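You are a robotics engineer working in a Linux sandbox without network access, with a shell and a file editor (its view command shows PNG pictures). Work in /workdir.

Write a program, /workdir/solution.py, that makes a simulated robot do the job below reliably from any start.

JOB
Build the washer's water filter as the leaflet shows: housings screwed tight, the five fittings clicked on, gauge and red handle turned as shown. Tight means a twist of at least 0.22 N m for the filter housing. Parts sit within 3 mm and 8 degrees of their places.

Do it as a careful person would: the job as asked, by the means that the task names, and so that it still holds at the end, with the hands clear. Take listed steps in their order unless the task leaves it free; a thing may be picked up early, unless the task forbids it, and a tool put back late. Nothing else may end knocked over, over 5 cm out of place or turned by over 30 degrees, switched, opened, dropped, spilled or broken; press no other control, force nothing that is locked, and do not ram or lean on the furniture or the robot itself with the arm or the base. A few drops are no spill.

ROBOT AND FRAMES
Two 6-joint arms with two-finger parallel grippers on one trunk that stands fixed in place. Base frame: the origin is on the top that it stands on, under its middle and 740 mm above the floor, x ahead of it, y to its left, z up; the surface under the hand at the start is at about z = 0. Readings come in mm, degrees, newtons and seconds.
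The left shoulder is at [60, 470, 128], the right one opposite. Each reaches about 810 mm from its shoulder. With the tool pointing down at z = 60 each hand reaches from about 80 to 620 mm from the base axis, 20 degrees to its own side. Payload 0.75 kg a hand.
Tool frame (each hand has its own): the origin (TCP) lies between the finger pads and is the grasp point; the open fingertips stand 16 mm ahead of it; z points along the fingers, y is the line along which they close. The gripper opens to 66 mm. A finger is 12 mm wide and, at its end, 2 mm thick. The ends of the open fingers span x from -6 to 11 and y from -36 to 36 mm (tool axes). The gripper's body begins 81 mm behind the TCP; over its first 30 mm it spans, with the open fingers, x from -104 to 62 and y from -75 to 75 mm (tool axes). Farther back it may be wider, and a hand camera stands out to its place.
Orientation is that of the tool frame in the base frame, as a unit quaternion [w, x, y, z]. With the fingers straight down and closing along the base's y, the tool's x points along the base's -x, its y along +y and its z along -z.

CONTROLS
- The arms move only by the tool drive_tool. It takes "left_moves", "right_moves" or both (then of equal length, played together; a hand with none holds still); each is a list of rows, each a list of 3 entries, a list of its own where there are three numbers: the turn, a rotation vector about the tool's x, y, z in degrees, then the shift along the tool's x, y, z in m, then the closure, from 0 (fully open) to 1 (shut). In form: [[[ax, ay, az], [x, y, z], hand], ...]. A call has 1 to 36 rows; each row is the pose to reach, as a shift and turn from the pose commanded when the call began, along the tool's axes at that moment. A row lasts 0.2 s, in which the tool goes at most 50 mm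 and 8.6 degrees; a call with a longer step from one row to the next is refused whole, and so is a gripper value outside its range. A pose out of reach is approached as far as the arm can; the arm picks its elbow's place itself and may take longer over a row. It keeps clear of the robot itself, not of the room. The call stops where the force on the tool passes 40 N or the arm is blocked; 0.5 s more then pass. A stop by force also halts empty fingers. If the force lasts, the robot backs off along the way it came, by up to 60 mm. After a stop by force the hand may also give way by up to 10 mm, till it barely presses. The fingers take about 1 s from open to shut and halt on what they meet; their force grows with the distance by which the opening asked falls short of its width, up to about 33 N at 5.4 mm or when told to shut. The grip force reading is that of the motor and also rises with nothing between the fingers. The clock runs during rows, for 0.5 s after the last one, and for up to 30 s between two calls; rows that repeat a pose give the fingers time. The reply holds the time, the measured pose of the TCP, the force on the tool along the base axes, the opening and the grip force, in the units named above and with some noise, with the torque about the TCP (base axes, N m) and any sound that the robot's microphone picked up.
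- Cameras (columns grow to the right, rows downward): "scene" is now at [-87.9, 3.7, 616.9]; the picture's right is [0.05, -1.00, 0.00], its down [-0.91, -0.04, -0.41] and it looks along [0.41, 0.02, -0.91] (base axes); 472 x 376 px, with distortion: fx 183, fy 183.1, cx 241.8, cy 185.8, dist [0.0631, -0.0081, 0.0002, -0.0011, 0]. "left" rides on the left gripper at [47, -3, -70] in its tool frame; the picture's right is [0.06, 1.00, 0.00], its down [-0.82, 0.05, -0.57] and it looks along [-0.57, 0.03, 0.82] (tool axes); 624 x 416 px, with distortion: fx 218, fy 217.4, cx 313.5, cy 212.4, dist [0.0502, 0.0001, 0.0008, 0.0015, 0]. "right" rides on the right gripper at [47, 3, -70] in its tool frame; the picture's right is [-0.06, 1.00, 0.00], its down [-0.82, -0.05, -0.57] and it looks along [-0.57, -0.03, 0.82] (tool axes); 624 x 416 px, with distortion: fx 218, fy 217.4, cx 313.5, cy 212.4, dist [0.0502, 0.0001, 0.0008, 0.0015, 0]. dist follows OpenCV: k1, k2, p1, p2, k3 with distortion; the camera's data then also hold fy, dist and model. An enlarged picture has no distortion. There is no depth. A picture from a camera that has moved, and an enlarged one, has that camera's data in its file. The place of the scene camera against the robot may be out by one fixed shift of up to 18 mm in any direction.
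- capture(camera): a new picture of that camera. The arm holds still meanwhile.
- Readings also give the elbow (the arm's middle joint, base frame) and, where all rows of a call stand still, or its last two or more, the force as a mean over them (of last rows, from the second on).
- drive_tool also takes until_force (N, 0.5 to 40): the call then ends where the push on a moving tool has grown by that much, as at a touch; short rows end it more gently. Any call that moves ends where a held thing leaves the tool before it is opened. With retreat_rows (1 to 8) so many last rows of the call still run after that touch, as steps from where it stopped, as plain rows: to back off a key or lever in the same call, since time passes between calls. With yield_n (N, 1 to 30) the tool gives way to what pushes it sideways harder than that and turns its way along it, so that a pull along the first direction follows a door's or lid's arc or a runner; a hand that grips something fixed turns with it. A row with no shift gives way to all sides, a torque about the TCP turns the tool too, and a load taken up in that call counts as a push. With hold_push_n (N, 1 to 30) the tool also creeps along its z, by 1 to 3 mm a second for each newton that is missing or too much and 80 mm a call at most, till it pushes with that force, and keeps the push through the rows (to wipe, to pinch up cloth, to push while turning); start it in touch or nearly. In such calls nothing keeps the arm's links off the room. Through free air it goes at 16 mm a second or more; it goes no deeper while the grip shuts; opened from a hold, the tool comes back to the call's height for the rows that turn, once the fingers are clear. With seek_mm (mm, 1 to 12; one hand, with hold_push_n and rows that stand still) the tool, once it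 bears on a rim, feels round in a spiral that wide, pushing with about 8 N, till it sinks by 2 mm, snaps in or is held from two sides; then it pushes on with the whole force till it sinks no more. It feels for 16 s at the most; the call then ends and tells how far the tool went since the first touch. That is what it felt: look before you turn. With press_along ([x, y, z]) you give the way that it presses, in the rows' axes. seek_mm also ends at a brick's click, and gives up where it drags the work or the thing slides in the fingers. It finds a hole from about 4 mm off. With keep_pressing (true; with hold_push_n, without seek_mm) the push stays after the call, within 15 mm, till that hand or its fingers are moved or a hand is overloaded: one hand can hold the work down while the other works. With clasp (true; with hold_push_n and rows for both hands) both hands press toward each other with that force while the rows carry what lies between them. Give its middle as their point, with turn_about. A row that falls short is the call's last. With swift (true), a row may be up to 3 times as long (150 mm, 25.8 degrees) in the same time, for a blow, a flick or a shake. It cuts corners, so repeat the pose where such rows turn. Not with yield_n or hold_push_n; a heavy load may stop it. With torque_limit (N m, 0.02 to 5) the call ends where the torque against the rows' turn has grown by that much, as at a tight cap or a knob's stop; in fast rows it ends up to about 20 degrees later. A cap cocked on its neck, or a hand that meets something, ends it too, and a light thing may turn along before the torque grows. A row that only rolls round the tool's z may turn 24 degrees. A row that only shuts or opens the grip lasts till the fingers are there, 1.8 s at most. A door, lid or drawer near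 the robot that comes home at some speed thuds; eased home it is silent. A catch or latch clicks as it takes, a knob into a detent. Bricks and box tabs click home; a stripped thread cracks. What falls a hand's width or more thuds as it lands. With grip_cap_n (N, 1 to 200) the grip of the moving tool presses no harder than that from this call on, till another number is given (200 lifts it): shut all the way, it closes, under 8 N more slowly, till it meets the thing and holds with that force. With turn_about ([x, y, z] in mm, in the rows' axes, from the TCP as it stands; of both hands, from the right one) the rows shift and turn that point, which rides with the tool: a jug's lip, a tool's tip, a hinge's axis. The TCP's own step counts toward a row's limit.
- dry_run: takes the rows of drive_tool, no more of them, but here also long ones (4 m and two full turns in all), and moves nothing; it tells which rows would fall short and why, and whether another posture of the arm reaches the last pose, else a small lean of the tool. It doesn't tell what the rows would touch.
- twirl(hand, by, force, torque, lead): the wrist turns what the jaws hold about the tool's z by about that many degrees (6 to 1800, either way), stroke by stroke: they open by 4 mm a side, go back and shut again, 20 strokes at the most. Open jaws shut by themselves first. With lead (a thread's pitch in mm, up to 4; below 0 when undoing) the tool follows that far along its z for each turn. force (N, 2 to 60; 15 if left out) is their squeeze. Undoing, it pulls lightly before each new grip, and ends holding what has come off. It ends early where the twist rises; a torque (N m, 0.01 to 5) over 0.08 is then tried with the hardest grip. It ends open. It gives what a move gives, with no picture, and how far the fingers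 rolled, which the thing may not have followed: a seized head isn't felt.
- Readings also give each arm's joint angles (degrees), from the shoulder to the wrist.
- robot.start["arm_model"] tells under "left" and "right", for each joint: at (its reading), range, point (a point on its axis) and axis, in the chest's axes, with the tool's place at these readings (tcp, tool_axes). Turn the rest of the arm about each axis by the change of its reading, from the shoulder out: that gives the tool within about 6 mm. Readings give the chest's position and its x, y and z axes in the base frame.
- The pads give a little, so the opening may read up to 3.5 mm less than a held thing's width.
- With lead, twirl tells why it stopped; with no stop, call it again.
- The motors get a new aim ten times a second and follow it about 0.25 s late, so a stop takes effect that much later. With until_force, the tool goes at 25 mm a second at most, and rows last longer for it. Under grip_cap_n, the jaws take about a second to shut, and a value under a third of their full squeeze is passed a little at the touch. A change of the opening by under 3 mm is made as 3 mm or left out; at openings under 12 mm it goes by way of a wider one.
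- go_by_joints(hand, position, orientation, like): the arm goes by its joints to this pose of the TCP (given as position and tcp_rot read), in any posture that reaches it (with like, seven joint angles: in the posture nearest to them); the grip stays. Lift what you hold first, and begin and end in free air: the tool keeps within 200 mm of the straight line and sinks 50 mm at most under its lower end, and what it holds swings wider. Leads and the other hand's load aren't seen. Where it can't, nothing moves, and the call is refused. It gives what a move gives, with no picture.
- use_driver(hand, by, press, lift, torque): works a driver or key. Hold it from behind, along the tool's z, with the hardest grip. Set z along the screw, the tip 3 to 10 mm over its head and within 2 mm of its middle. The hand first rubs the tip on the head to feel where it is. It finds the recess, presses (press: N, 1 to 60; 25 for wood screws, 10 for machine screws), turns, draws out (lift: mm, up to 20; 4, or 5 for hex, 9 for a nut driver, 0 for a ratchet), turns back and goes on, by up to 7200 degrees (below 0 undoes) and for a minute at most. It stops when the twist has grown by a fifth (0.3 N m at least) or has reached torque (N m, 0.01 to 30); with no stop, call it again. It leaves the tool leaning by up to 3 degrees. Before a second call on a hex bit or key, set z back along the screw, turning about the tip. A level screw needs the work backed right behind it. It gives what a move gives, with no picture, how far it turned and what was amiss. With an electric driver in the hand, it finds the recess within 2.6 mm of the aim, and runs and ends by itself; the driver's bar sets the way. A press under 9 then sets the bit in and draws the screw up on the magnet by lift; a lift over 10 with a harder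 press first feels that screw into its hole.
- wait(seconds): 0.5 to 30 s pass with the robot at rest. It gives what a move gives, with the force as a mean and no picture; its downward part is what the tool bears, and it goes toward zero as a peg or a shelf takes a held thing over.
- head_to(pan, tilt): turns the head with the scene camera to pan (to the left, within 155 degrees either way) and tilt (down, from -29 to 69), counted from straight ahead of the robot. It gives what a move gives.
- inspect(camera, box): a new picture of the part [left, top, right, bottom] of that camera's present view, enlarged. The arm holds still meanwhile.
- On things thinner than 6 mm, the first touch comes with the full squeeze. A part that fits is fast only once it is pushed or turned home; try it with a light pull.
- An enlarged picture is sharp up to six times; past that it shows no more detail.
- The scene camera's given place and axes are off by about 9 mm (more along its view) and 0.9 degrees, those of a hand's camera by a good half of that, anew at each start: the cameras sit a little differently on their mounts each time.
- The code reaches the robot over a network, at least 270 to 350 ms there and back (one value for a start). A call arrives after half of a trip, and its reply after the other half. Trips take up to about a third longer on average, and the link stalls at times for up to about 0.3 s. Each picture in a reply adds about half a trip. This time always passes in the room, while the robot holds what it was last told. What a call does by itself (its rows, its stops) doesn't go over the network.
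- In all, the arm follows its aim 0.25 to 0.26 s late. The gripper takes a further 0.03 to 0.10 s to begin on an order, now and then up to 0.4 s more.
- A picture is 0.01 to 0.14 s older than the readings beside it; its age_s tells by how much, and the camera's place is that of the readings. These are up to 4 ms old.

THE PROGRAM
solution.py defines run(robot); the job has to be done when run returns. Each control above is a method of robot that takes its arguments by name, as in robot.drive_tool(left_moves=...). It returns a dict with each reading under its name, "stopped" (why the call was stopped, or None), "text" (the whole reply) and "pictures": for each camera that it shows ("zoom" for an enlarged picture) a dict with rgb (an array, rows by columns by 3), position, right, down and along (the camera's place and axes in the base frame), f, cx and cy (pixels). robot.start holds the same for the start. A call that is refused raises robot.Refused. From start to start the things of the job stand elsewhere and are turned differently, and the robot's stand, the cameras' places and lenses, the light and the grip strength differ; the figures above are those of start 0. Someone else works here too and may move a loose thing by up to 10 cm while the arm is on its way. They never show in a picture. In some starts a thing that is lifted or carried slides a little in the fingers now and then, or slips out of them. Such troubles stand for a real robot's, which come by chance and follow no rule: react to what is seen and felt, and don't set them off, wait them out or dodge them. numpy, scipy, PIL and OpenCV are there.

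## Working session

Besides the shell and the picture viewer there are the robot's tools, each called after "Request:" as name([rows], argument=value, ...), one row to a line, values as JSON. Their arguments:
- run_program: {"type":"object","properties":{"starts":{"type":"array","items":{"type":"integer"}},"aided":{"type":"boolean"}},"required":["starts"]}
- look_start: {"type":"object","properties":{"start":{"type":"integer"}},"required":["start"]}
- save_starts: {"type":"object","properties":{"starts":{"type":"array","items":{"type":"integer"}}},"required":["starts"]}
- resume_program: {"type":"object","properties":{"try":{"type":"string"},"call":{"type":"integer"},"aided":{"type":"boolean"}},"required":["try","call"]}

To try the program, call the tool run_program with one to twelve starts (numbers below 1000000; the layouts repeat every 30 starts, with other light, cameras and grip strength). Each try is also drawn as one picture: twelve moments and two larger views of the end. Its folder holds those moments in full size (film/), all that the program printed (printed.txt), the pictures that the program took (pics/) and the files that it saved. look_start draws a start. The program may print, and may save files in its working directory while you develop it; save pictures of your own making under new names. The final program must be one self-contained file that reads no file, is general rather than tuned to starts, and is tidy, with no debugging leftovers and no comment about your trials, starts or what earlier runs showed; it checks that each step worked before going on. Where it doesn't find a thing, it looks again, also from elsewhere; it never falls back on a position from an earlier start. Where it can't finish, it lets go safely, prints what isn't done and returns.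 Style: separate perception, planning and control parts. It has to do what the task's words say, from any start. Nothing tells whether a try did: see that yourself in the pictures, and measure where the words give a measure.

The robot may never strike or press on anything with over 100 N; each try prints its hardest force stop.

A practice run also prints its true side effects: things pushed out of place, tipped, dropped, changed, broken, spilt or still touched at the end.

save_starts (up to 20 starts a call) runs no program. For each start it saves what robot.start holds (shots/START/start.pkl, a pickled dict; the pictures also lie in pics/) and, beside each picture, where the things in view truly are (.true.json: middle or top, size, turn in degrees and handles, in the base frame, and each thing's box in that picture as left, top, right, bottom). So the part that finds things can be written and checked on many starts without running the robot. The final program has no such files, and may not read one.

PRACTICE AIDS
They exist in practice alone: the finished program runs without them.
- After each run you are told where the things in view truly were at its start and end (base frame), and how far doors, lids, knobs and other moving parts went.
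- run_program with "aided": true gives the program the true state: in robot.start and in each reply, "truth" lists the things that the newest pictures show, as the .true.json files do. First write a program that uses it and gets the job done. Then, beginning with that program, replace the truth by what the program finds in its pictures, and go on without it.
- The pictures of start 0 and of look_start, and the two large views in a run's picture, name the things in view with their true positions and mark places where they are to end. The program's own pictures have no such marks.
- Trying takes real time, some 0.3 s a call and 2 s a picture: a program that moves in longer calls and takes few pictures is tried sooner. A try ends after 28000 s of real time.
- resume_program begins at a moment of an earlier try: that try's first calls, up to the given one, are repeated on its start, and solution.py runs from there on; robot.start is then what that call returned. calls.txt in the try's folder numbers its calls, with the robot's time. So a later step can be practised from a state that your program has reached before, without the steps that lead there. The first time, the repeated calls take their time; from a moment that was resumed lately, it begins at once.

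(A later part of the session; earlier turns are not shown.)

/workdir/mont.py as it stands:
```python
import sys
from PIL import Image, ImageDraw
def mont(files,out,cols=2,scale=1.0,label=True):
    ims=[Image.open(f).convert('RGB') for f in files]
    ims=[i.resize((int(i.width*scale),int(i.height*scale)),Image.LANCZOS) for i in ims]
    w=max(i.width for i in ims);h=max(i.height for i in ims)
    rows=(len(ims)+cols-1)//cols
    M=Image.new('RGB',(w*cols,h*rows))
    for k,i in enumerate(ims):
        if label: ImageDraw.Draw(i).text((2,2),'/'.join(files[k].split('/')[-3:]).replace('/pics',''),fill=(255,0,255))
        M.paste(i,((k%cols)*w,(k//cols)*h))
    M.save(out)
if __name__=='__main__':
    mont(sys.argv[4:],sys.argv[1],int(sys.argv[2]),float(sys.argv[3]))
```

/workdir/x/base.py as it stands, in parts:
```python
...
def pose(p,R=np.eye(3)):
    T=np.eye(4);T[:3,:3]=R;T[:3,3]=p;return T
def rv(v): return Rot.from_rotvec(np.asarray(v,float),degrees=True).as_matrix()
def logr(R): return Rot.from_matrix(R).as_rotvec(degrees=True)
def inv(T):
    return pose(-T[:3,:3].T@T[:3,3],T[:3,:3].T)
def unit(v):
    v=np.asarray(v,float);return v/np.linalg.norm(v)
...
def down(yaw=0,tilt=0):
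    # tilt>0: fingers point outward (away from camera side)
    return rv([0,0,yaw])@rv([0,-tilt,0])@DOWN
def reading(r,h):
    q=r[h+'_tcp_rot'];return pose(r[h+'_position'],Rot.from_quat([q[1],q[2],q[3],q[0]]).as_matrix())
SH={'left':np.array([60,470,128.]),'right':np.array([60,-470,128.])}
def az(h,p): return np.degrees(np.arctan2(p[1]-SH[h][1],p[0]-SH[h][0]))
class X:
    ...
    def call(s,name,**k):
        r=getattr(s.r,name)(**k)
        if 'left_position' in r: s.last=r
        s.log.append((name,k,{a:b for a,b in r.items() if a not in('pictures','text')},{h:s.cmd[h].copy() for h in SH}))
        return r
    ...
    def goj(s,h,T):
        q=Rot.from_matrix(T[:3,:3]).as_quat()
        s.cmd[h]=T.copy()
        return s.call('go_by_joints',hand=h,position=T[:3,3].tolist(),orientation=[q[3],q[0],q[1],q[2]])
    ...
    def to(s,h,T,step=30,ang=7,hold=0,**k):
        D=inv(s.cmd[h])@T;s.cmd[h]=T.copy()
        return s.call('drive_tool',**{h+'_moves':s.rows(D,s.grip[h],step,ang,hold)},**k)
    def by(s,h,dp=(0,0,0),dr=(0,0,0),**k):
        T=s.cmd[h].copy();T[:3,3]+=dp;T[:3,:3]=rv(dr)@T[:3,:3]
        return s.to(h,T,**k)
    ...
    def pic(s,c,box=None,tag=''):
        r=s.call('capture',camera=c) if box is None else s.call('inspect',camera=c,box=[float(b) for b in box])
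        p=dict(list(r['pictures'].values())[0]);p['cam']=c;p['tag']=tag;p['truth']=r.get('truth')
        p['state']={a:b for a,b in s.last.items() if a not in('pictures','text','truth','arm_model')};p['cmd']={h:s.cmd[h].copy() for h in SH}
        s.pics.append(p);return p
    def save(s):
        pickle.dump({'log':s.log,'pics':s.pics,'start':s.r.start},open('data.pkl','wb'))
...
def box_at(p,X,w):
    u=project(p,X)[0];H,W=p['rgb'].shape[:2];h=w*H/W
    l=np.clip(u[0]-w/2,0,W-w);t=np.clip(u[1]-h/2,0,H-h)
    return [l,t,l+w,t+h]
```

Request:
run_program(starts=[0], aided=true)

```text
start 0: the program ran to its end; ended at 23 s after 25 calls; force stops 0; side effects: none; picture: runs/004_start0/film.png
truly, at the start (base frame, mm): filter manifold middle [209.0, 7.0, 34.0], turned -107.0 degrees; sealing collar middle [389.0, 377.0, 5.0], turned -160.0 degrees; sediment cartridge middle [129.0, -248.0, 46.0], turned 86.0 degrees; sealing collar middle [281.0, 355.0, 5.0], turned -132.0 degrees; carbon cartridge middle [432.0, 68.0, 46.0], turned -35.0 degrees; sealing collar middle [370.0, 223.0, 5.0], turned 127.0 degrees; resin cartridge middle [380.0, -140.0, 46.0], turned 62.0 degrees; filter housing middle [489.0, 262.0, 27.0], turned 9.0 degrees; filter housing middle [80.0, 280.0, 27.0], turned -42.0 degrees; filter housing middle [439.0, 482.0, 27.0], turned -87.0 degrees; inlet coupling middle [360.0, -81.0, 13.0], turned -8.0 degrees; outlet coupling middle [257.0, -341.0, 13.0], turned -41.0 degrees; valve handle middle [295.0, -249.0, 12.0], turned -137.0 degrees; bleed cap middle [456.0, -222.0, 10.0], turned -34.0 degrees; pressure gauge middle [389.0, -276.0, 17.0], turned 112.0 degrees; filter leaflet middle [623.0, -65.0, 133.0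], turned -89.0 degrees
truly, at the end (base frame, mm): filter manifold middle [209.0, 7.0, 34.0], turned -107.0 degrees; sealing collar middle [389.0, 377.0, 5.0], turned -160.0 degrees; sediment cartridge middle [129.0, -248.0, 46.0], turned 86.0 degrees; sealing collar middle [281.0, 355.0, 5.0], turned -132.0 degrees; carbon cartridge middle [432.0, 68.0, 46.0], turned -35.0 degrees; sealing collar middle [370.0, 223.0, 5.0], turned 127.0 degrees; resin cartridge middle [380.0, -140.0, 46.0], turned 62.0 degrees; filter housing middle [489.0, 262.0, 27.0], turned 9.0 degrees; filter housing middle [80.0, 280.0, 27.0], turned -42.0 degrees; filter housing middle [439.0, 482.0, 27.0], turned -87.0 degrees; inlet coupling middle [360.0, -81.0, 13.0], turned -8.0 degrees; outlet coupling middle [257.0, -341.0, 13.0], turned -41.0 degrees; valve handle middle [295.0, -249.0, 12.0], turned -137.0 degrees; bleed cap middle [456.0, -222.0, 10.0], turned -34.0 degrees; pressure gauge middle [389.0, -276.0, 17.0], turned 112.0 degrees; filter leaflet middle [623.0, -65.0, 133.0], turned -89.0 degrees
dict_keys(['stopped', 'text', 'time_s', 'left_position', 'left_tcp_rot', 'left_wrist_force', 'left_wrist_torque', 'left_width', 'left_gripper_force', 'left_joint angles', 'left_elbow', 'right_position', 'right_tcp_rot', 'right_wrist_force', 'right_wrist_torque', 'right_width', 'right_gripper_force', 'right_joint angles', 'right_elbow', 'chest position', 'chest axes', 'head pan, tilt', 'truth', 'pictures', 'arm_model'])
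{'name': 'filter manifold', 'centre': [209.0, 7.0, 34.0], 'size': [330.0, 128.0, 68.0], 'yaw': -107.0, 'tilt': 0, 'foot_top_z': [0.0, 68.0]}
time_s: 4.7
left_position: [253.2, 449.6, 296.4]
left_tcp_rot: [-0.005, 0.001, 1.0, 0.001]
left_wrist_force: [5.2, -0.5, 3.7]
left_wrist_torque: [0.05, -0.22, 0.02]
left_width: 66.0
left_gripper_force: 0.0
left_joint angles: [6.1, -29.0, 0.0, 104.2, -0.1, 105.5, 5.9]
left_elbow: [-33.0, 480.2, 419.2]
right_position: [422.4, -157.9, 216.7]
right_tcp_rot: [0.201, -0.005, 0.979, -0.012]
right_wrist_force: [7.7, 11.1, 5.3]
right_wrist_torque: [-0.11, 0.22, -0.04]
right_width: 66.0
right_gripper_force: 0.0
right_joint angles: [48.1, 12.9, 0.0, 78.4, -18.6, 74.5, 50.3]
right_elbow: [143.0, -377.0, 407.0]
right joints allow a turn about the tool's z of: [120.0, -220.0]
chest position: [-0.1, -0.1, 127.9]
chest axes: [[1.0, 0.0, 0.0], [0.0, 1.0, 0.0], [0.0, 0.0, 1.0]]
head pan, tilt: [2.8, 65.9] dict_keys(['stopped', 'text', 'time_s', 'left_position', 'left_tcp_rot', 'left_wrist_force', 'left_wrist_torque', 'left_width', 'left_gripper_force', 'left_joint angles', 'left_elbow', 'right_position', 'right_tcp_rot', 'right_wrist_force', 'right_wrist_torque', 'right_width', 'right_gripper_force', 'right_joint angles', 'right_elbow', "right joints allow a turn about the tool's z of", 'chest position', 'chest axes', 'head pan, tilt', 'truth', 'pictures'])
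dict_keys(['position', 'right', 'down', 'along', 'f', 'cx', 'cy', 'fy', 'dist', 'model', 'age_s', 'rgb', 'cam', 'tag', 'truth', 'state', 'cmd']) dict_keys(['stopped', 'taken', 'truth'])
```

```bash
cd /workdir; ls runs/004_start0 runs/004_start0/pics/*.png; P=runs/004_start0/pics; python3 mont.py v/a.png 3 1 $(ls $P/*.png | tail -n +4 | head -9);  python3 mont.py v/b.png 3 1 $(ls $P/*.png | tail -n +13)
```

```text
runs/004_start0/pics/000_left.png
runs/004_start0/pics/000_right.png
runs/004_start0/pics/000_scene.png
runs/004_start0/pics/004_right.png
runs/004_start0/pics/006_zoom.png
runs/004_start0/pics/007_zoom.png
runs/004_start0/pics/008_zoom.png
runs/004_start0/pics/009_zoom.png
runs/004_start0/pics/011_right.png
runs/004_start0/pics/012_zoom.png
runs/004_start0/pics/013_zoom.png
runs/004_start0/pics/016_right.png
runs/004_start0/pics/017_zoom.png
runs/004_start0/pics/018_zoom.png
runs/004_start0/pics/021_right.png
runs/004_start0/pics/022_zoom.png
runs/004_start0/pics/023_zoom.png
runs/004_start0/pics/027_right.png
runs/004_start0/pics/028_zoom.png
runs/004_start0/pics/029_zoom.png

runs/004_start0:
calls.txt
data.pkl
film
film.png
pics
printed.txt
solution.py
```

View /workdir/v/a.png

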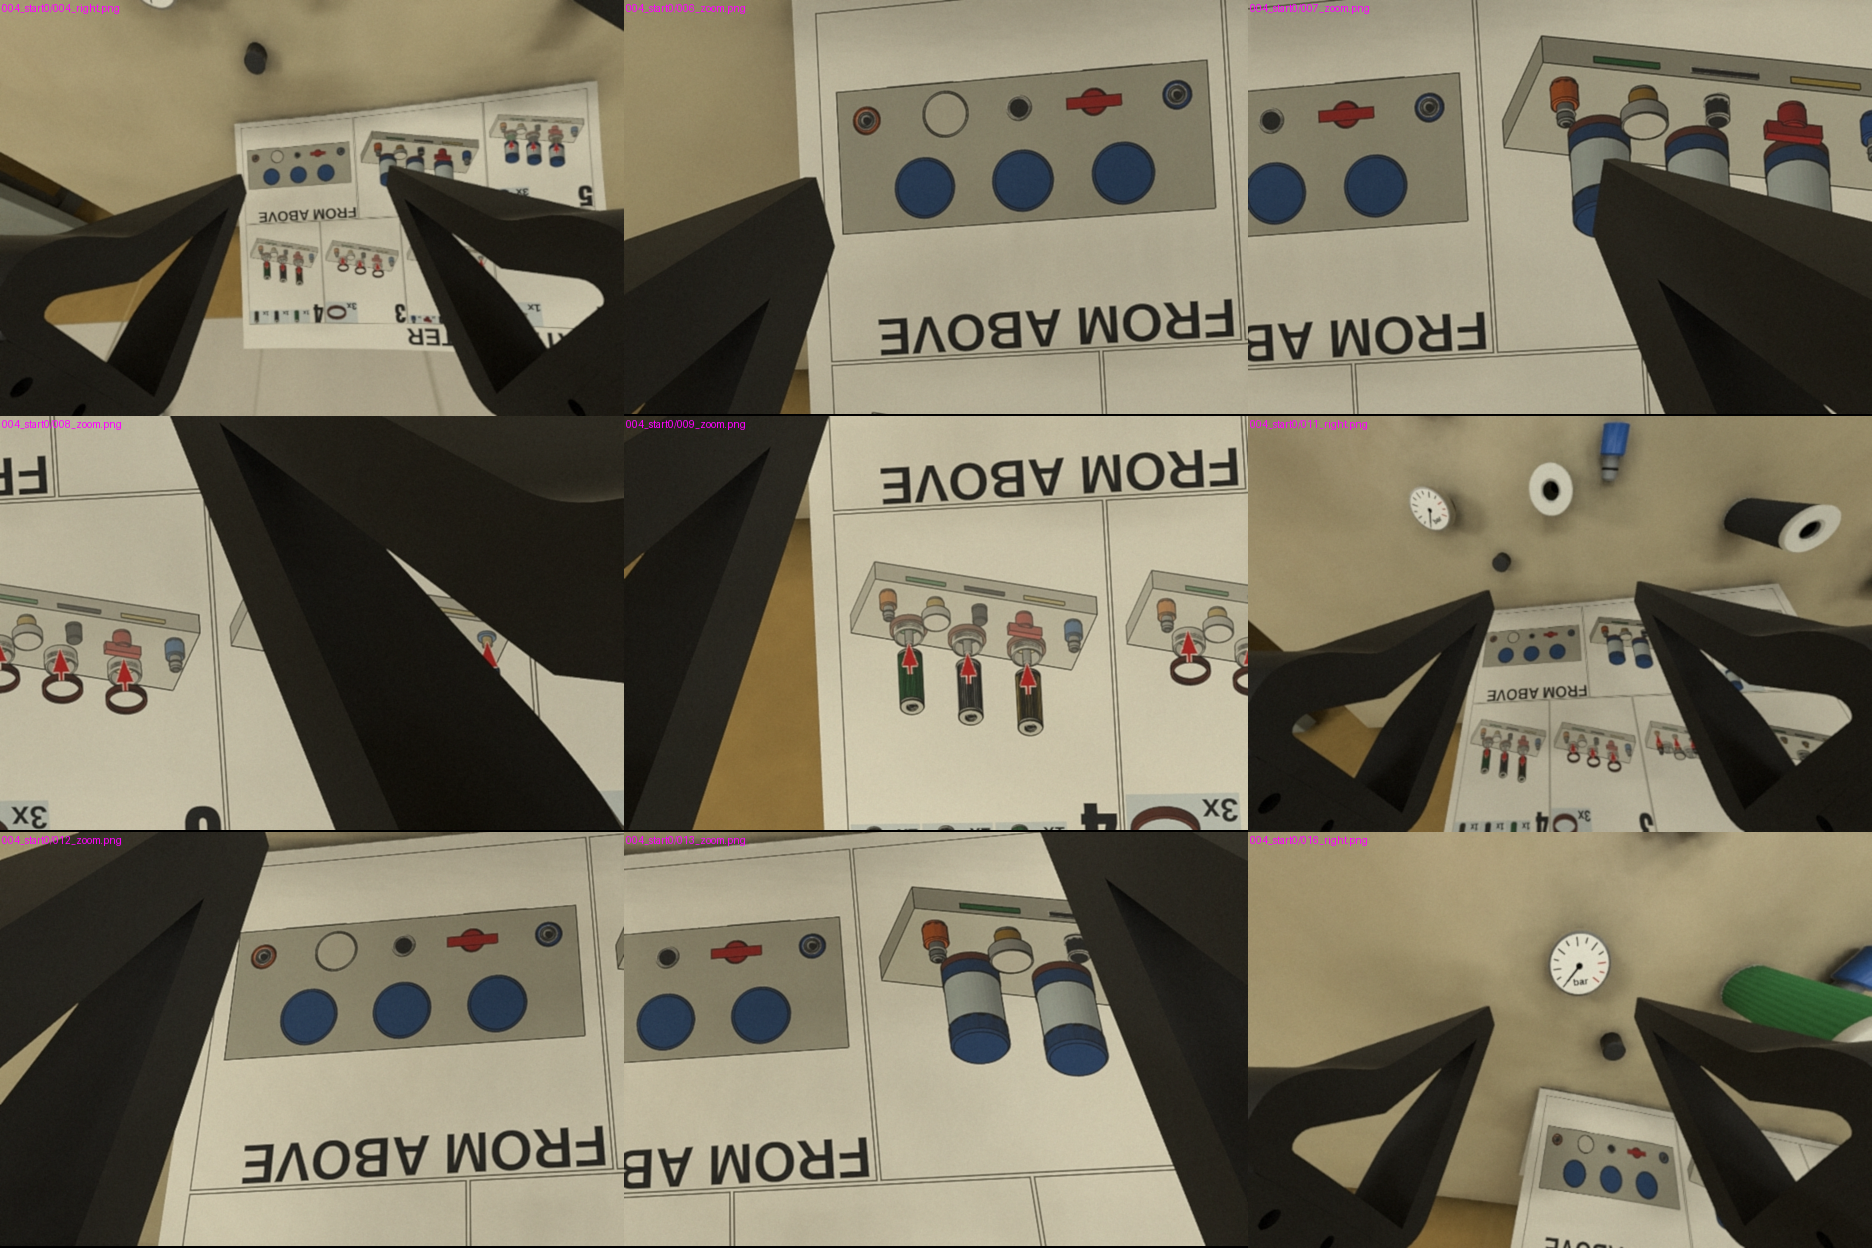

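View /workdir/v/b.png

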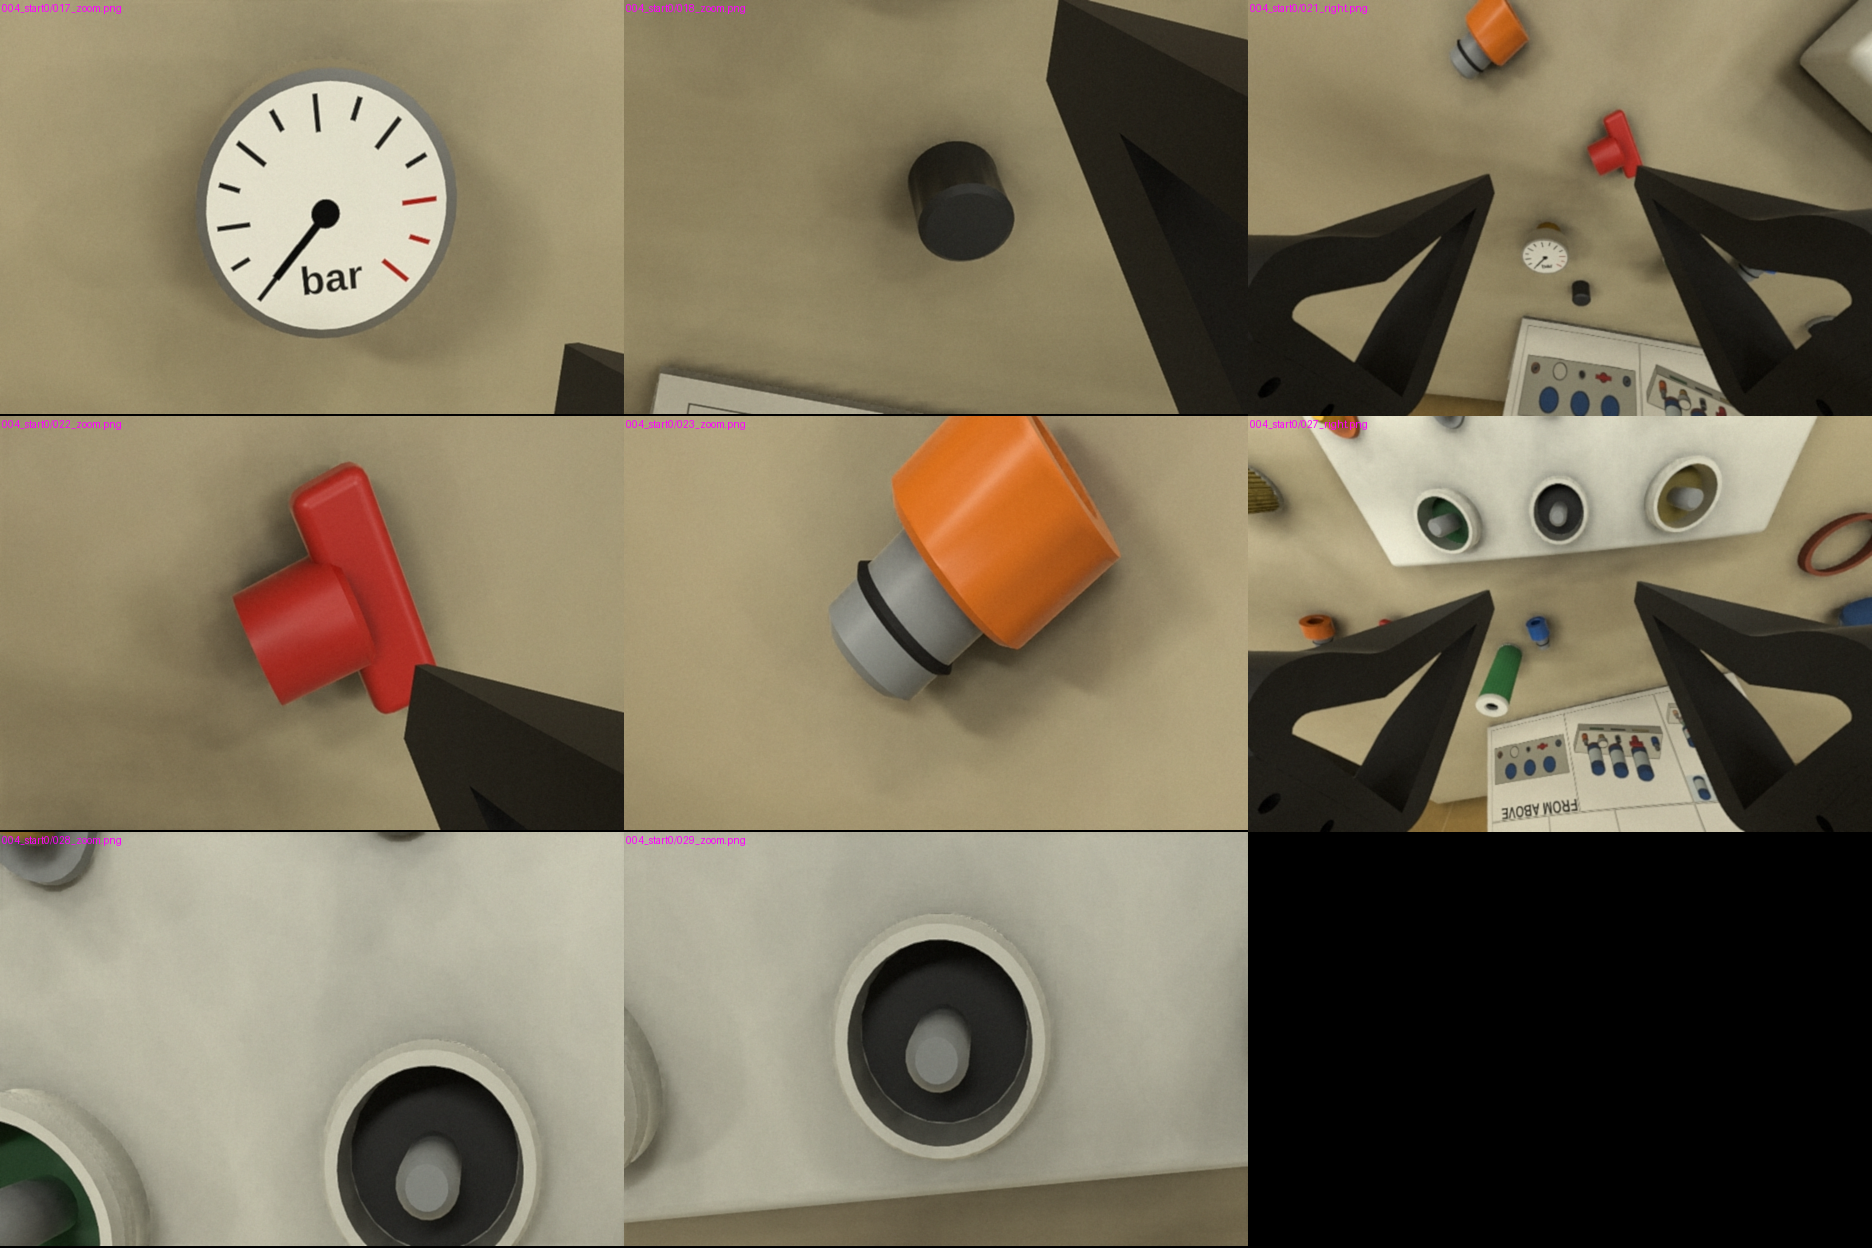

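```bash
cd /workdir; cat >> x/base.py <<'EOF'
def ik(h,T):
    sg=-1 if h=='left' else 1
    w=T[:3,3]-200*T[:3,2]-SH[h];a=np.degrees(np.arctan2(w[1],w[0]));r=np.hypot(w[0],w[1]);d=np.hypot(r,w[2])
    L1=np.hypot(60,300);L2=300
    c=(d*d-L1*L1-L2*L2)/(2*L1*L2)
    if abs(c)>1: return None
    e=np.arccos(c);s=np.arctan2(r,w[2])-np.arctan2(L2*np.sin(e),L1+L2*np.cos(e))
    o=np.degrees(np.arctan2(60,300));q2=np.degrees(s)-o;q4=np.degrees(e)+o
    Rf=rv([0,0,a])@rv([0,q2+q4,0]);M=Rf.T@T[:3,:3]
    q5,q6,q7=Rot.from_matrix(M).as_euler('ZYZ',degrees=True)
    if abs(q5)>90: q5=(q5+360)%360-180;q6=-q6;q7=(q7+360)%360-180
    return np.array([a*sg,q2,q4,q5*sg,q6,q7*sg])
def okq(q,m=5): return q is not None and -104+m<q[1]<70-m and 25<q[2]<178-m and -105+m<q[4]<126-m and abs(q[5])<175-m and abs(q[4])>15
EOF
cat > x/e2.py <<'EOF'
def run(robot):
    x=X(robot)
    M=[t for t in robot.start['truth'] if t['name']=='filter manifold'][0]
    c=np.array(M['centre'])
    x.goj('left',pose([250,450,300],down(0)))
    x.goj('right',pose([250,-450,300],down(0)))
    x.call('head_to',pan=0,tilt=62)
    p=x.pic('scene');x.pic('scene',box_at(p,c,130))
    rng=np.random.default_rng(1)
    for h in ('right','left'):
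        sg=1 if h=='left' else -1
        n=0;cur=None
        while n<22:
            tgt=c+[rng.uniform(-30,30),sg*rng.uniform(-40,120),5]
            yaw=az(h,tgt)+rng.uniform(-100,100);tilt=rng.choice([0,0,0,rng.uniform(-45,45)])
            R=down(yaw,tilt)
            d=rng.uniform(90,220)
            look=R@unit([-0.3,0,1]);cam=tgt-look*d*1.3
            T=pose(cam-R@[47,0,-70],R)
            if T[2,3]<125 or T[0,3]>340 or (T[:3,3]-200*R[:,2])[0]<110 or T[0,3]<120 or (T[:3,3]-200*R[:,2])[0]>400: continue
            q=ik(h,T)
            if not okq(q,10) or abs(q[5])>120: continue
            if cur is None: x.goj(h,T)
            else:
                r=x.to(h,T,step=40,ang=8,hold=1)
                if r['stopped']: print(r['stopped'])
            cur=T;n+=1
            p=x.pic(h,tag='cal')
            print(h,q,x.q(h)-q,x.T(h)[:3,3]-T[:3,3])
            if n%4==0: x.pic(h,box_at(p,tgt,220),tag='z')
        x.goj(h,pose([250,sg*450,300],down(0)))
    x.save()
EOF
cat x/base.py x/e2.py > solution.py; python3 -c "
exec(open('x/base.py').read())
import pickle
d=pickle.load(open('runs/004_start0/data.pkl','rb'))
for p in d['pics'][::4]:
    for h in SH: print(h,ik(h,reading(p['state'],h)),p['state'][h+'_joint angles'])
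"
```

```text
left [  6.08 -29.13 104.23  -0.06 105.48   5.95] [6.1, -29.0, 0.0, 104.2, -0.1, 105.5, 5.9]
right [ 48.13  12.8   78.5  -18.63  74.47  50.32] [48.1, 12.9, 0.0, 78.4, -18.6, 74.5, 50.3]
left [  6.08 -29.13 104.23  -0.06 105.48   5.95] [6.1, -29.0, 0.0, 104.2, -0.1, 105.5, 5.9]
right [ 48.13  12.8   78.5  -18.63  74.47  50.32] [48.1, 12.9, 0.0, 78.4, -18.6, 74.5, 50.3]
left [  6.04 -29.26 104.4   -0.04 105.55   6.03] [6.0, -29.1, 0.0, 104.3, 0.0, 105.6, 5.9]
right [28.89 11.16 99.11  0.06 72.01  9.06] [28.8, 11.3, 0.0, 99.0, 0.1, 72.0, 9.0]
left [  5.96 -29.26 104.4   -0.04 105.56   5.94] [6.0, -29.2, 0.0, 104.4, 0.0, 105.6, 5.9]
right [ 37.8   -2.62 120.32   0.16  64.05  17.7 ] [37.8, -2.5, 0.0, 120.2, 0.2, 64.1, 17.5]
left [  5.94 -29.33 104.43  -0.04 105.6    5.93] [6.0, -29.2, 0.0, 104.4, 0.0, 105.6, 5.9]
right [66.74 32.4  55.05  0.07 93.63 83.32] [66.8, 32.6, 0.0, 54.9, 0.1, 93.7, 83.3]
```

Request:
run_program(starts=[0,7,13], aided=true)

```text
start 0: the program ran to its end; ended at 169 s after 105 calls; force stops 0; side effects: none; picture: runs/005_start0/film.png
truly, at the start (base frame, mm): filter manifold middle [209.0, 7.0, 34.0], turned -107.0 degrees; sealing collar middle [389.0, 377.0, 5.0], turned -160.0 degrees; sediment cartridge middle [129.0, -248.0, 46.0], turned 86.0 degrees; sealing collar middle [281.0, 355.0, 5.0], turned -132.0 degrees; carbon cartridge middle [432.0, 68.0, 46.0], turned -35.0 degrees; sealing collar middle [370.0, 223.0, 5.0], turned 127.0 degrees; resin cartridge middle [380.0, -140.0, 46.0], turned 62.0 degrees; filter housing middle [489.0, 262.0, 27.0], turned 9.0 degrees; filter housing middle [80.0, 280.0, 27.0], turned -42.0 degrees; filter housing middle [439.0, 482.0, 27.0], turned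 -87.0 degrees; inlet coupling middle [360.0, -81.0, 13.0], turned -8.0 degrees; outlet coupling middle [257.0, -341.0, 13.0], turned -41.0 degrees; valve handle middle [295.0, -249.0, 12.0], turned -137.0 degrees; bleed cap middle [456.0, -222.0, 10.0], turned -34.0 degrees; pressure gauge middle [389.0, -276.0, 17.0], turned 112.0 degrees; filter leaflet middle [623.0, -65.0, 133.0], turned -89.0 degrees
truly, at the end (base frame, mm): filter manifold middle [209.0, 7.0, 34.0], turned -107.0 degrees; sealing collar middle [389.0, 377.0, 5.0], turned -160.0 degrees; sediment cartridge middle [129.0, -248.0, 46.0], turned 86.0 degrees; sealing collar middle [281.0, 355.0, 5.0], turned -132.0 degrees; carbon cartridge middle [432.0, 68.0, 46.0], turned -35.0 degrees; sealing collar middle [370.0, 223.0, 5.0], turned 127.0 degrees; resin cartridge middle [380.0, -140.0, 46.0], turned 62.0 degrees; filter housing middle [489.0, 262.0, 27.0], turned 9.0 degrees; filter housing middle [80.0, 280.0, 27.0], turned -42.0 degrees; filter housing middle [439.0, 482.0, 27.0], turned -87.0 degrees; inlet coupling middle [360.0, -81.0, 13.0], turned -8.0 degrees; outlet coupling middle [257.0, -341.0, 13.0], turned -41.0 degrees; valve handle middle [295.0, -249.0, 12.0], turned -137.0 degrees; bleed cap middle [456.0, -222.0, 10.0], turned -34.0 degrees; pressure gauge middle [389.0, -276.0, 17.0], turned 112.0 degrees
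.23]
left [75.25 16.92 81.66 -0.   81.41 95.37] [-0.25  0.38  0.64  0.2   0.29 -0.47] [ 0.22  4.42 -5.74]
left [  64.66    5.41   80.43    0.     94.16 -101.81] [  5.54   7.19   2.17   0.1   -7.26 275.61] [-25.22 -40.42 -61.28]
left [70.07  7.28 97.83  0.   74.89 21.36] [ -0.07   5.22 -15.23   0.2   12.01 152.44] [  9.66 -26.03  41.92]
left [ 71.53  33.58  53.83   0.    92.59 -10.84] [-13.73 -41.28  49.17   0.3   -6.69 140.54] [  2.85 223.76  47.41]
left [75.26 22.15 68.66  0.   89.19 12.83] [-16.86 -20.65  19.34   0.3    2.01 137.17] [ 70.95 142.01  50.58]
left [76.11 32.06 54.82 -0.   93.12 93.96] [-19.91 -30.66  35.18   0.6   -2.62  79.84] [ 76.15 194.34  52.97]
left [ 61.54  25.39  67.72  15.2   82.64 -75.12] [  0.76 -47.99  47.18 -22.4   -7.14 104.62] [-38.87 223.93  57.59]
left [ 66.74   1.49  94.08  -0.    84.43 -72.27] [ 15.26 -10.89   0.52   0.3   10.77 116.87] [-103.01   32.3    61.51]
left [73.07 19.67 70.42 -0.   89.9  93.87] [ -7.57 -25.77  22.08   0.7    4.6   79.73] [ -1.14 142.36  62.32]
left [68.08 13.66 86.85 -0.   79.48 21.67] [  3.12 -25.86  20.05   0.7    7.42  92.73] [-67.8  119.78  58.52]
left [ 56.91  -0.89 117.84  36.04  45.56 -70.95] [ 39.99 -15.71   3.86 -69.94  27.44 160.55] [-72.95  89.91  59.57]
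left [ 71.34   2.91 100.2    0.    76.88  25.06] [ 10.66 -11.11   0.9    0.3   10.52  99.44] [-74.93  36.03  62.01]
left [74.26  7.22 83.98  0.   88.79 24.75] [  1.84 -11.62   2.72   0.7    9.61  91.15] [-30.95  60.38  60.53]
left [ 70.85   3.68 102.95   0.    73.36  29.42] [ 11.05 -10.88   1.35   0.7   11.24 100.08] [-78.55  36.01  58.88]
left [ 70.15  33.36  51.72  -0.    94.92 -68.16] [-15.25 -41.66  46.98   0.7   -4.62  73.76] [  3.26 225.53  60.41]
left [71.4  18.84 78.31  0.   82.85 15.43] [ -5.3  -27.34  22.79   0.9    4.95  83.67] [-19.78 140.54  64.88]
left [ 74.91  25.93  70.05   0.    84.02 -72.93] [-13.01 -28.03  27.65   0.6    1.68  76.13] [ 33.66 163.64  60.81]
left [74.95 11.84 77.16 -0.   91.   64.27] [ -2.95 -14.14   7.34   0.8    8.3   86.23] [-6.61 82.44 57.17]
left [ 70.73  27.29  64.34  -0.    88.38 -52.2 ] [-11.43 -34.59  36.26   0.8    0.02  77.7 ] [ -3.59 191.13  57.49]
left [ 75.18  24.94  54.67  -0.   100.39  58.79] [-12.38 -25.64  24.23   0.8    2.21  76.71] [ 34.32 150.57  61.8 ]
left [ 69.88  22.82  67.05  -0.    90.13 -66.98] [ -7.48 -31.42  30.65   0.6    2.77  81.88] [-21.63 169.97  56.67]
left [ 76.1   34.04  42.07  -0.   103.89  69.39] [-17.6  -32.14  36.73   0.6   -3.99  71.11] [ 65.62 182.96  59.87]

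start 7: the program ran to its end; ended at 169 s after 105 calls; force stops 0; side effects: none; picture: runs/005_start7/film.png
truly, at the start (base frame, mm): filter manifold middle [275.0, -26.0, 34.0], turned -90.0 degrees; sealing collar middle [11.0, 102.0, 5.0], turned 116.0 degrees; sediment cartridge middle [257.0, -258.0, 46.0], turned -88.0 degrees; sealing collar middle [34.0, 268.0, 5.0], turned -34.0 degrees; carbon cartridge middle [27.0, -267.0, 46.0], turned -10.0 degrees; sealing collar middle [232.0, 236.0, 5.0], turned 131.0 degrees; resin cartridge middle [393.0, -192.0, 46.0], turned -56.0 degrees; filter housing middle [423.0, -85.0, 27.0], turned -21.0 degrees; filter housing middle [381.0, 319.0, 27.0], turned 46.0 degrees; filter housing middle [212.0, 368.0, 27.0], turned -81.0 degrees; inlet coupling middle [475.0, -434.0, 13.0], turned 80.0 degrees; outlet coupling middle [195.0, -289.0, 13.0], turned -37.0 degrees; valve handle middle [362.0, -276.0, 12.0], turned -105.0 degrees; bleed cap middle [385.0, -424.0, 10.0], turned 112.0 degrees; pressure gauge middle [106.0, -97.0, 17.0], turned 93.0 degrees; filter leaflet middle [625.0, 49.0, 133.0], turned -94.0 degrees
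truly, at the end (base frame, mm): filter manifold middle [275.0, -26.0, 34.0], turned -90.0 degrees; sealing collar middle [11.0, 102.0, 5.0], turned 116.0 degrees; sediment cartridge middle [257.0, -258.0, 46.0], turned -88.0 degrees; sealing collar middle [34.0, 268.0, 5.0], turned -34.0 degrees; carbon cartridge middle [27.0, -267.0, 46.0], turned -10.0 degrees; sealing collar middle [232.0, 236.0, 5.0], turned 131.0 degrees; resin cartridge middle [393.0, -192.0, 46.0], turned -56.0 degrees; filter housing middle [423.0, -85.0, 27.0], turned -21.0 degrees; filter housing middle [381.0, 319.0, 27.0], turned 46.0 degrees; filter housing middle [212.0, 368.0, 27.0], turned -81.0 degrees; inlet coupling middle [475.0, -434.0, 13.0], turned 80.0 degrees; outlet coupling middle [195.0, -289.0, 13.0], turned -37.0 degrees; valve handle middle [362.0, -276.0, 12.0], turned -105.0 degrees; bleed cap middle [385.0, -424.0, 10.0], turned 112.0 degrees; pressure gauge middle [106.0, -97.0, 17.0], turned 93.0 degrees
21.56] [ 0.11  0.6  -0.2  -0.11  0.27 -0.46] [-0.26  0.1  -2.93]
left [68.79 28.12 64.08 -0.   87.79 95.26] [-0.29  0.48  0.52  0.1   0.61 -0.56] [ 0.37  4.55 -6.74]
left [  58.69   17.48   63.57    0.     98.95 -101.15] [  5.31   6.82   1.93  -0.    -6.65 275.95] [-24.44 -43.81 -63.88]
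left [63.56 17.81 82.84 -0.   79.34 21.33] [  0.14   6.39 -17.34   0.2   12.96 153.47] [  9.61 -24.49  39.22]
left [69.32 35.64 46.28 -0.   98.08 12.79] [-16.02 -18.64  22.52   0.3   -1.78 137.91] [ 76.87 136.45  40.78]
left [ 57.34  39.55  43.57  15.    92.   -71.45] [  7.96 -37.05  48.13 -29.9   -4.3  162.05] [-54.15 181.49  45.49]
left [ 60.4   12.44  79.64   0.    87.93 -71.85] [  6.7   14.46 -31.54   0.1   18.07 160.75] [-24.24 -70.11  49.51]
left [67.05 33.74 47.51 -0.   98.75 93.61] [ -6.55 -13.84  14.29   0.4    1.95  81.19] [18.49 83.33 43.92]
left [62.34 25.42 68.91 -0.   85.68 21.62] [  1.66 -15.52  14.29   0.6    3.32  90.28] [-48.89  64.42  47.02]
left [ 53.19   7.86 106.57  33.97  46.4  -66.49] [ 29.41  -4.46  -4.47 -67.57  21.8  148.89] [-51.84  28.31  48.17]
left [64.42 13.31 86.21 -0.   80.48 24.98] [ 7.88 -1.31 -8.51  0.4  10.72 95.82] [-57.38 -16.26  54.81]
left [67.64 18.43 68.11 -0.   93.46 24.57] [  0.76   0.87 -11.71   0.6   11.84  89.33] [-10.76   5.08  53.93]
left [63.9  13.91 89.02  0.   77.07 29.38] [ 8.1  -0.51 -8.32  0.5  11.23 96.32] [-58.18 -18.35  47.18]
left [65.6  31.15 58.56  0.   90.29 15.4 ] [ -4.4  -17.15  16.54   0.6    1.61  84.  ] [-5.46 85.98 54.58]
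left [ 69.01  39.    47.77  -0.    93.23 -72.88] [-10.71 -17.5   19.23   0.4   -0.53  77.88] [ 49.42 106.27  53.51]
left [68.42 24.11 58.77 -0.   97.12 63.91] [-3.32 -2.41 -6.47  0.6  10.08 85.09] [13.17 32.29 53.07]
left [ 65.38  43.61  35.87  -0.   100.52 -52.11] [ -9.28 -26.81  36.63   0.3   -7.32  78.91] [ 14.62 134.35  43.39]
left [ 64.44  37.72  42.05  -0.   100.24 -66.79] [ -6.34 -23.22  30.25   0.5   -4.04  82.39] [ -5.13 115.72  38.97]
left [59.5  17.95 80.24 -0.   81.81 33.43] [ 10.1  -12.35   8.06   0.5    6.19  98.47] [-95.21  26.47  49.2 ]
left [65.1  35.12 55.   -0.   89.88 35.37] [ -6.   -22.02  24.6    0.5   -1.78  82.63] [ -4.06 109.44  54.14]
left [ 62.1   34.39  41.29  -0.   104.33 -78.44] [ -2.   -23.49  28.91   0.4   -2.73  86.64] [-39.   101.47  42.69]
left [66.17 32.37 55.91 -0.   91.71 23.2 ] [ -5.87 -17.27  16.09   0.6    1.49  82.2 ] [ 6.91 89.41 59.08]
left [64.92 35.95 55.19 -0.   88.85 97.62] [ -6.22 -20.85  24.61   0.4   -1.55  77.28] [ -1.78 109.79  47.4 ]

start 13: the program ran to its end; ended at 169 s after 105 calls; force stops 0; side effects: none; picture: runs/005_start13/film.png
truly, at the start (base frame, mm): filter manifold middle [251.0, 2.0, 34.0], turned -91.0 degrees; sealing collar middle [378.0, 314.0, 5.0], turned -1.0 degrees; sediment cartridge middle [227.0, -387.0, 46.0], turned 163.0 degrees; sealing collar middle [298.0, 229.0, 5.0], turned 22.0 degrees; carbon cartridge middle [228.0, -236.0, 46.0], turned -132.0 degrees; sealing collar middle [15.0, 161.0, 5.0], turned 176.0 degrees; resin cartridge middle [291.0, -323.0, 46.0], turned 43.0 degrees; filter housing middle [390.0, 76.0, 27.0], turned 107.0 degrees; filter housing middle [203.0, 417.0, 27.0], turned -100.0 degrees; filter housing middle [397.0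, 414.0, 27.0], turned -133.0 degrees; inlet coupling middle [197.0, -312.0, 13.0], turned 8.0 degrees; outlet coupling middle [-7.0, -257.0, 13.0], turned 167.0 degrees; valve handle middle [402.0, -429.0, 12.0], turned 44.0 degrees; bleed cap middle [279.0, -383.0, 10.0], turned 63.0 degrees; pressure gauge middle [401.0, -143.0, 17.0], turned -133.0 degrees; filter leaflet middle [612.0, -47.0, 133.0], turned -73.0 degrees
truly, at the end (base frame, mm): filter manifold middle [251.0, 2.0, 34.0], turned -91.0 degrees; sealing collar middle [378.0, 314.0, 5.0], turned -1.0 degrees; sediment cartridge middle [227.0, -387.0, 46.0], turned 163.0 degrees; sealing collar middle [298.0, 229.0, 5.0], turned 22.0 degrees; carbon cartridge middle [228.0, -236.0, 46.0], turned -132.0 degrees; sealing collar middle [15.0, 161.0, 5.0], turned 176.0 degrees; resin cartridge middle [291.0, -323.0, 46.0], turned 43.0 degrees; filter housing middle [390.0, 76.0, 27.0], turned 107.0 degrees; filter housing middle [203.0, 417.0, 27.0], turned -100.0 degrees; filter housing middle [397.0, 414.0, 27.0], turned -133.0 degrees; inlet coupling middle [197.0, -312.0, 13.0], turned 8.0 degrees; outlet coupling middle [-7.0, -257.0, 13.0], turned 167.0 degrees; valve handle middle [402.0, -429.0, 12.0], turned 44.0 degrees; bleed cap middle [279.0, -383.0, 10.0], turned 63.0 degrees; pressure gauge middle [401.0, -143.0, 17.0], turned -133.0 degrees
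.07  0.1  -7.33]
left [70.32 20.52 76.22 -0.   83.26 95.33] [-0.22  0.28  0.88  0.1   0.24 -0.23] [-0.34  4.86 -6.24]
left [  59.55    9.66   74.77   -0.     95.57 -101.54] [  5.45   6.94   2.33   0.3   -7.27 276.64] [-23.9  -43.08 -62.98]
left [64.81 11.09 92.62  0.   76.29 21.35] [  0.09   5.41 -15.52   0.4   12.01 153.75] [  9.54 -24.96  40.62]
left [ 67.5   39.52  43.39  -0.    97.09 -10.83] [-15.8  -41.82  53.61   0.3  -10.19 138.33] [  6.03 225.88  47.71]
left [70.76 26.15 62.28  0.   91.56 12.82] [-17.56 -19.15  18.82   0.4    1.34 136.18] [ 73.84 144.03  50.08]
left [71.79 37.2  45.9  -0.   96.9  93.91] [-20.79 -30.2   37.2    0.5   -5.1   81.09] [ 78.54 197.2   51.37]
left [ 57.86  29.7   60.65  15.1   85.2  -74.  ] [ -1.86 -46.6   49.25 -21.7  -10.5  102.5 ] [-37.65 218.58  57.79]
left [ 61.42   5.46  89.08   0.    85.46 -72.1 ] [ 13.78 -12.06   2.62   0.4   10.14 115.8 ] [-104.29   29.22   61.61]
left [68.4  24.24 63.3  -0.   92.46 93.77] [ -9.   -25.94  24.5    0.6    2.34  81.43] [ -1.14 144.47  60.72]
left [63.39 17.94 80.56 -0.   81.5  21.65] [  1.11 -26.04  22.24   0.6    5.4   92.05] [-68.28 118.02  58.72]
left [ 53.11   2.1  114.15  35.4   45.66 -69.47] [ 35.69 -14.8    4.05 -69.2   25.94 158.07] [-70.55  82.91  58.27]
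left [65.8   6.65 95.39 -0.   77.97 25.03] [  8.8  -11.85   2.51   0.8    9.93  98.97] [-73.82  35.17  61.81]
left [69.15 10.99 78.88 -0.   90.13 24.68] [  0.25 -11.49   2.72   0.9    9.47  91.32] [-27.09  59.23  63.23]
left [65.26  7.38 98.12 -0.   74.5  29.4 ] [  9.14 -11.18   2.58   0.8   10.3   99.8 ] [-75.63  31.59  57.78]
left [ 66.13  39.66  40.62  -0.    99.72 -68.11] [-16.23 -42.66  52.58   0.7   -8.72  74.61] [  0.94 226.13  59.21]
left [66.83 22.96 71.94 -0.   85.1  15.42] [ -6.73 -26.26  24.56   0.8    2.8   83.68] [-19.31 138.96  59.18]
left [ 70.43  29.77  63.73  -0.    86.5  -72.91] [-14.13 -27.17  28.17   0.8    0.2   76.71] [ 33.95 163.76  61.41]
left [69.95 15.94 71.28 -0.   92.78 64.13] [ -4.65 -13.84   8.82   0.9    6.92  86.27] [-2.69 83.88 52.17]
left [ 66.51  32.1   56.3   -0.    91.6  -52.17] [-12.91 -34.1   38.7    0.8   -2.7   77.87] [ -2.56 190.65  55.89]
left [ 70.75  30.53  45.41  -0.   104.06  58.68] [-13.85 -26.33  27.79   0.8   -0.76  76.82] [ 37.59 154.72  60.2 ]
left [ 65.54  27.42  59.66   0.    92.92 -66.91] [ -9.04 -31.72  33.34   0.8    0.08  81.71] [-23.2  169.36  56.67]
left [ 71.86  42.29  27.13  -0.   110.58  69.29] [-18.76 -34.99  44.77   0.7   -8.98  71.71] [ 67.87 188.39  59.87]
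```

```bash
ls /workdir/runs
```

```text
002_start1
003_start0
004_start0
005_start0
005_start13
005_start7
```

```bash
cd /workdir; head -22 runs/005_start0/printed.txt | cut -c1-150; cat >> x/base.py <<'EOF'
def fk(h,q):
    sg=-1 if h=='left' else 1
    R1=rv([0,0,sg*q[0]]);R2=R1@rv([0,q[1],0]);R3=R2@rv([0,q[2],0])
    R=R3@rv([0,0,sg*q[3]])@rv([0,q[4],0])@rv([0,0,sg*q[5]])
    return pose(SH[h]+R2@[60,0,300]+R3@[0,0,300]+200*R[:,2],R)
def jto(s,h,T,hold=0,**k):
    q0=ik(h,s.cmd[h]);q1=ik(h,T);n=1
    while True:
        P=[fk(h,q0+(q1-q0)*i/n) for i in range(n+1)]
        P=[pose(s.cmd[h][:3,3]+(T[:3,3]-s.cmd[h][:3,3])*i/n,P[i][:3,:3]) for i in range(n+1)]
        if all(np.linalg.norm(a[:3,3]-b[:3,3])<40 and np.linalg.norm(logr(a[:3,:3].T@b[:3,:3]))<8 for a,b in zip(P,P[1:])): break
        n+=1
    P=P[1:]+[P[-1]]*hold
    while P:
        C=inv(s.cmd[h]);rows=[[logr((C@p)[:3,:3]).tolist(),((C@p)[:3,3]/1000).tolist(),s.grip[h]] for p in P[:20]]
        s.cmd[h]=P[:20][-1];P=P[20:]
        r=s.call('drive_tool',**{h+'_moves':rows},**k)
    return r
X.jto=jto
EOF
sed -i 's/r=x.to(h,T,step=40,ang=8,hold=1)/r=x.jto(h,T,hold=1)/; s/print(h,q,x.q(h)-q,x.T(h)\[:3,3\]-T\[:3,3\])//' x/e2.py
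python3 - <<'EOF'
s=open('/workdir/x/e2.py').read()
s=s.replace("    x.save()","""    h='right';T=pose([260,-60,160],down(30));x.goj(h,T)
    out=open('steps.txt','w')
    for ax in range(3):
        for d in [2]*5+[-2]*10+[2]*5:
            v=np.zeros(3);v[ax]=d
            r=x.by(h,v)
            print(ax,x.cmd[h][:3,3],x.T(h)[:3,3]-T[:3,3],x.q(h)-ik(h,x.cmd[h]),r[h+'_wrist_force'],file=out)
    for i in range(4):
        r=x.call('wait',seconds=2)
        print(x.T(h)[:3,3]-T[:3,3],r[h+'_wrist_force'],file=out)
    print(x.call('dry_run',right_moves=[[[0,0,0],[0,0,-0.001],0]])['text'],file=out)
    print(x.call('dry_run',right_moves=[[[0,0,0],[-0.6,0,0],0]])['text'],file=out)
    out.close()
    x.save()""")
open('/workdir/x/e2.py','w').write(s)
EOF
cat x/base.py x/e2.py > solution.py
```

```text
right [68.69  7.75 95.27 -0.   76.98 72.16] [-0.39  0.05  0.93  0.2   0.02 -0.56] [-0.35 -5.26 -4.89]
right [ 69.02  20.11  67.23   0.    92.67 -10.42] [-0.02  0.19  0.97  0.   -0.37  0.32] [-0.51 -2.11 -5.94]
right [73.55 31.08 64.18  0.   84.74 47.56] [-0.05  0.32  0.82 -0.1   0.06 -0.36] [-0.17 -3.74 -6.36]
right [ 67.63   8.41  99.08   0.    72.52 -92.34] [ 0.27  2.19  0.02  0.   -0.22  0.44] [ -1.57   0.44 -14.59]
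right [70.28  1.98 96.4   0.   81.61 -3.36] [-0.18  2.12  0.8   0.1  -0.31 -0.44] [  0.72  -1.4  -17.59]
right [ 67.3   18.47  78.83  -0.    82.7  -84.59] [ 0.2  -0.07  1.37  0.   -0.6   0.49] [-2.87 -3.51 -6.02]
right [68.61 16.18 71.08  0.   92.74 -2.31] [-0.11  2.32  1.02  0.1  -0.34 -0.39] [  0.84   0.29 -22.24]
right [ 71.96  10.32  96.54  -0.    73.15 -72.25] [-0.16  2.48 -0.64  0.1   0.55  0.15] [  0.47   0.29 -14.03]
right [ 73.87  15.82  88.38   0.    75.8  -44.01] [-0.17  0.38  0.62  0.   -0.   -0.59] [ 0.33 -3.81 -5.69]
right [ 68.24  20.9   68.49   0.    90.62 -18.64] [ 0.36  0.3   0.91 -0.1  -0.32 -0.16] [-2.63 -0.87 -6.28]
right [ 62.44  11.3   79.64  -0.    89.05 -80.31] [ 0.26  2.3   0.06 -0.1  -0.05  0.31] [ -0.3    2.58 -16.57]
right [73.93 22.66 74.82  0.   82.52 79.43] [-0.03  0.54  0.58  0.    0.28 -0.23] [-0.98 -3.4  -6.95]
right [69.34 11.39 78.23  0.   90.38 14.6 ] [ 0.26  2.61 -0.33  0.    0.12  0.5 ] [ -0.03   4.22 -17.13]
right [ 71.5   20.03  72.51   0.    87.46 -34.02] [-0.2   0.37  0.69 -0.1   0.04  0.22] [ 1.08 -3.3  -6.31]
right [75.51 24.25 66.22 -0.   89.53 38.23] [-0.11 -0.05  1.48 -0.1  -0.63 -0.43] [ 0.54 -3.73 -6.52]
right [ 62.06  11.01  75.43   0.    93.55 -61.88] [ 0.34  2.19  0.37 -0.1  -0.65  0.28] [ -0.02   5.12 -17.71]
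right [ 82.47  32.07  57.4  -14.02 102.67 -49.94] [ 0.03  0.73  0.5   0.12 -0.27 -0.06] [-0.6  -0.47 -8.06]
right [ 66.75  23.58  60.96   5.39 113.14  17.21] [-0.05  2.32 -0.06  0.01  0.16 -0.41] [  1.74   2.27 -15.96]
right [68.2  15.42 71.66  8.29 97.96 58.98] [-0.1   2.48  0.04  0.01 -0.26 -0.18] [  2.1    3.47 -18.22]
right [ 67.71   4.39  96.57   0.    79.04 -25.82] [ 0.19  2.11 -0.27 -0.    0.26  0.22] [ -0.64   1.27 -12.69]
right [ 70.3   23.57  61.68   0.    94.75 -91.02] [-0.1   0.03  1.22 -0.1  -0.45  0.32] [-0.15 -2.7  -6.01]
right [68.91 25.46 67.22  3.91 97.25 21.61] [ 0.09  0.74 -0.02 -0.01  0.15 -0.51] [-0.59 -0.09 -5.23]
```

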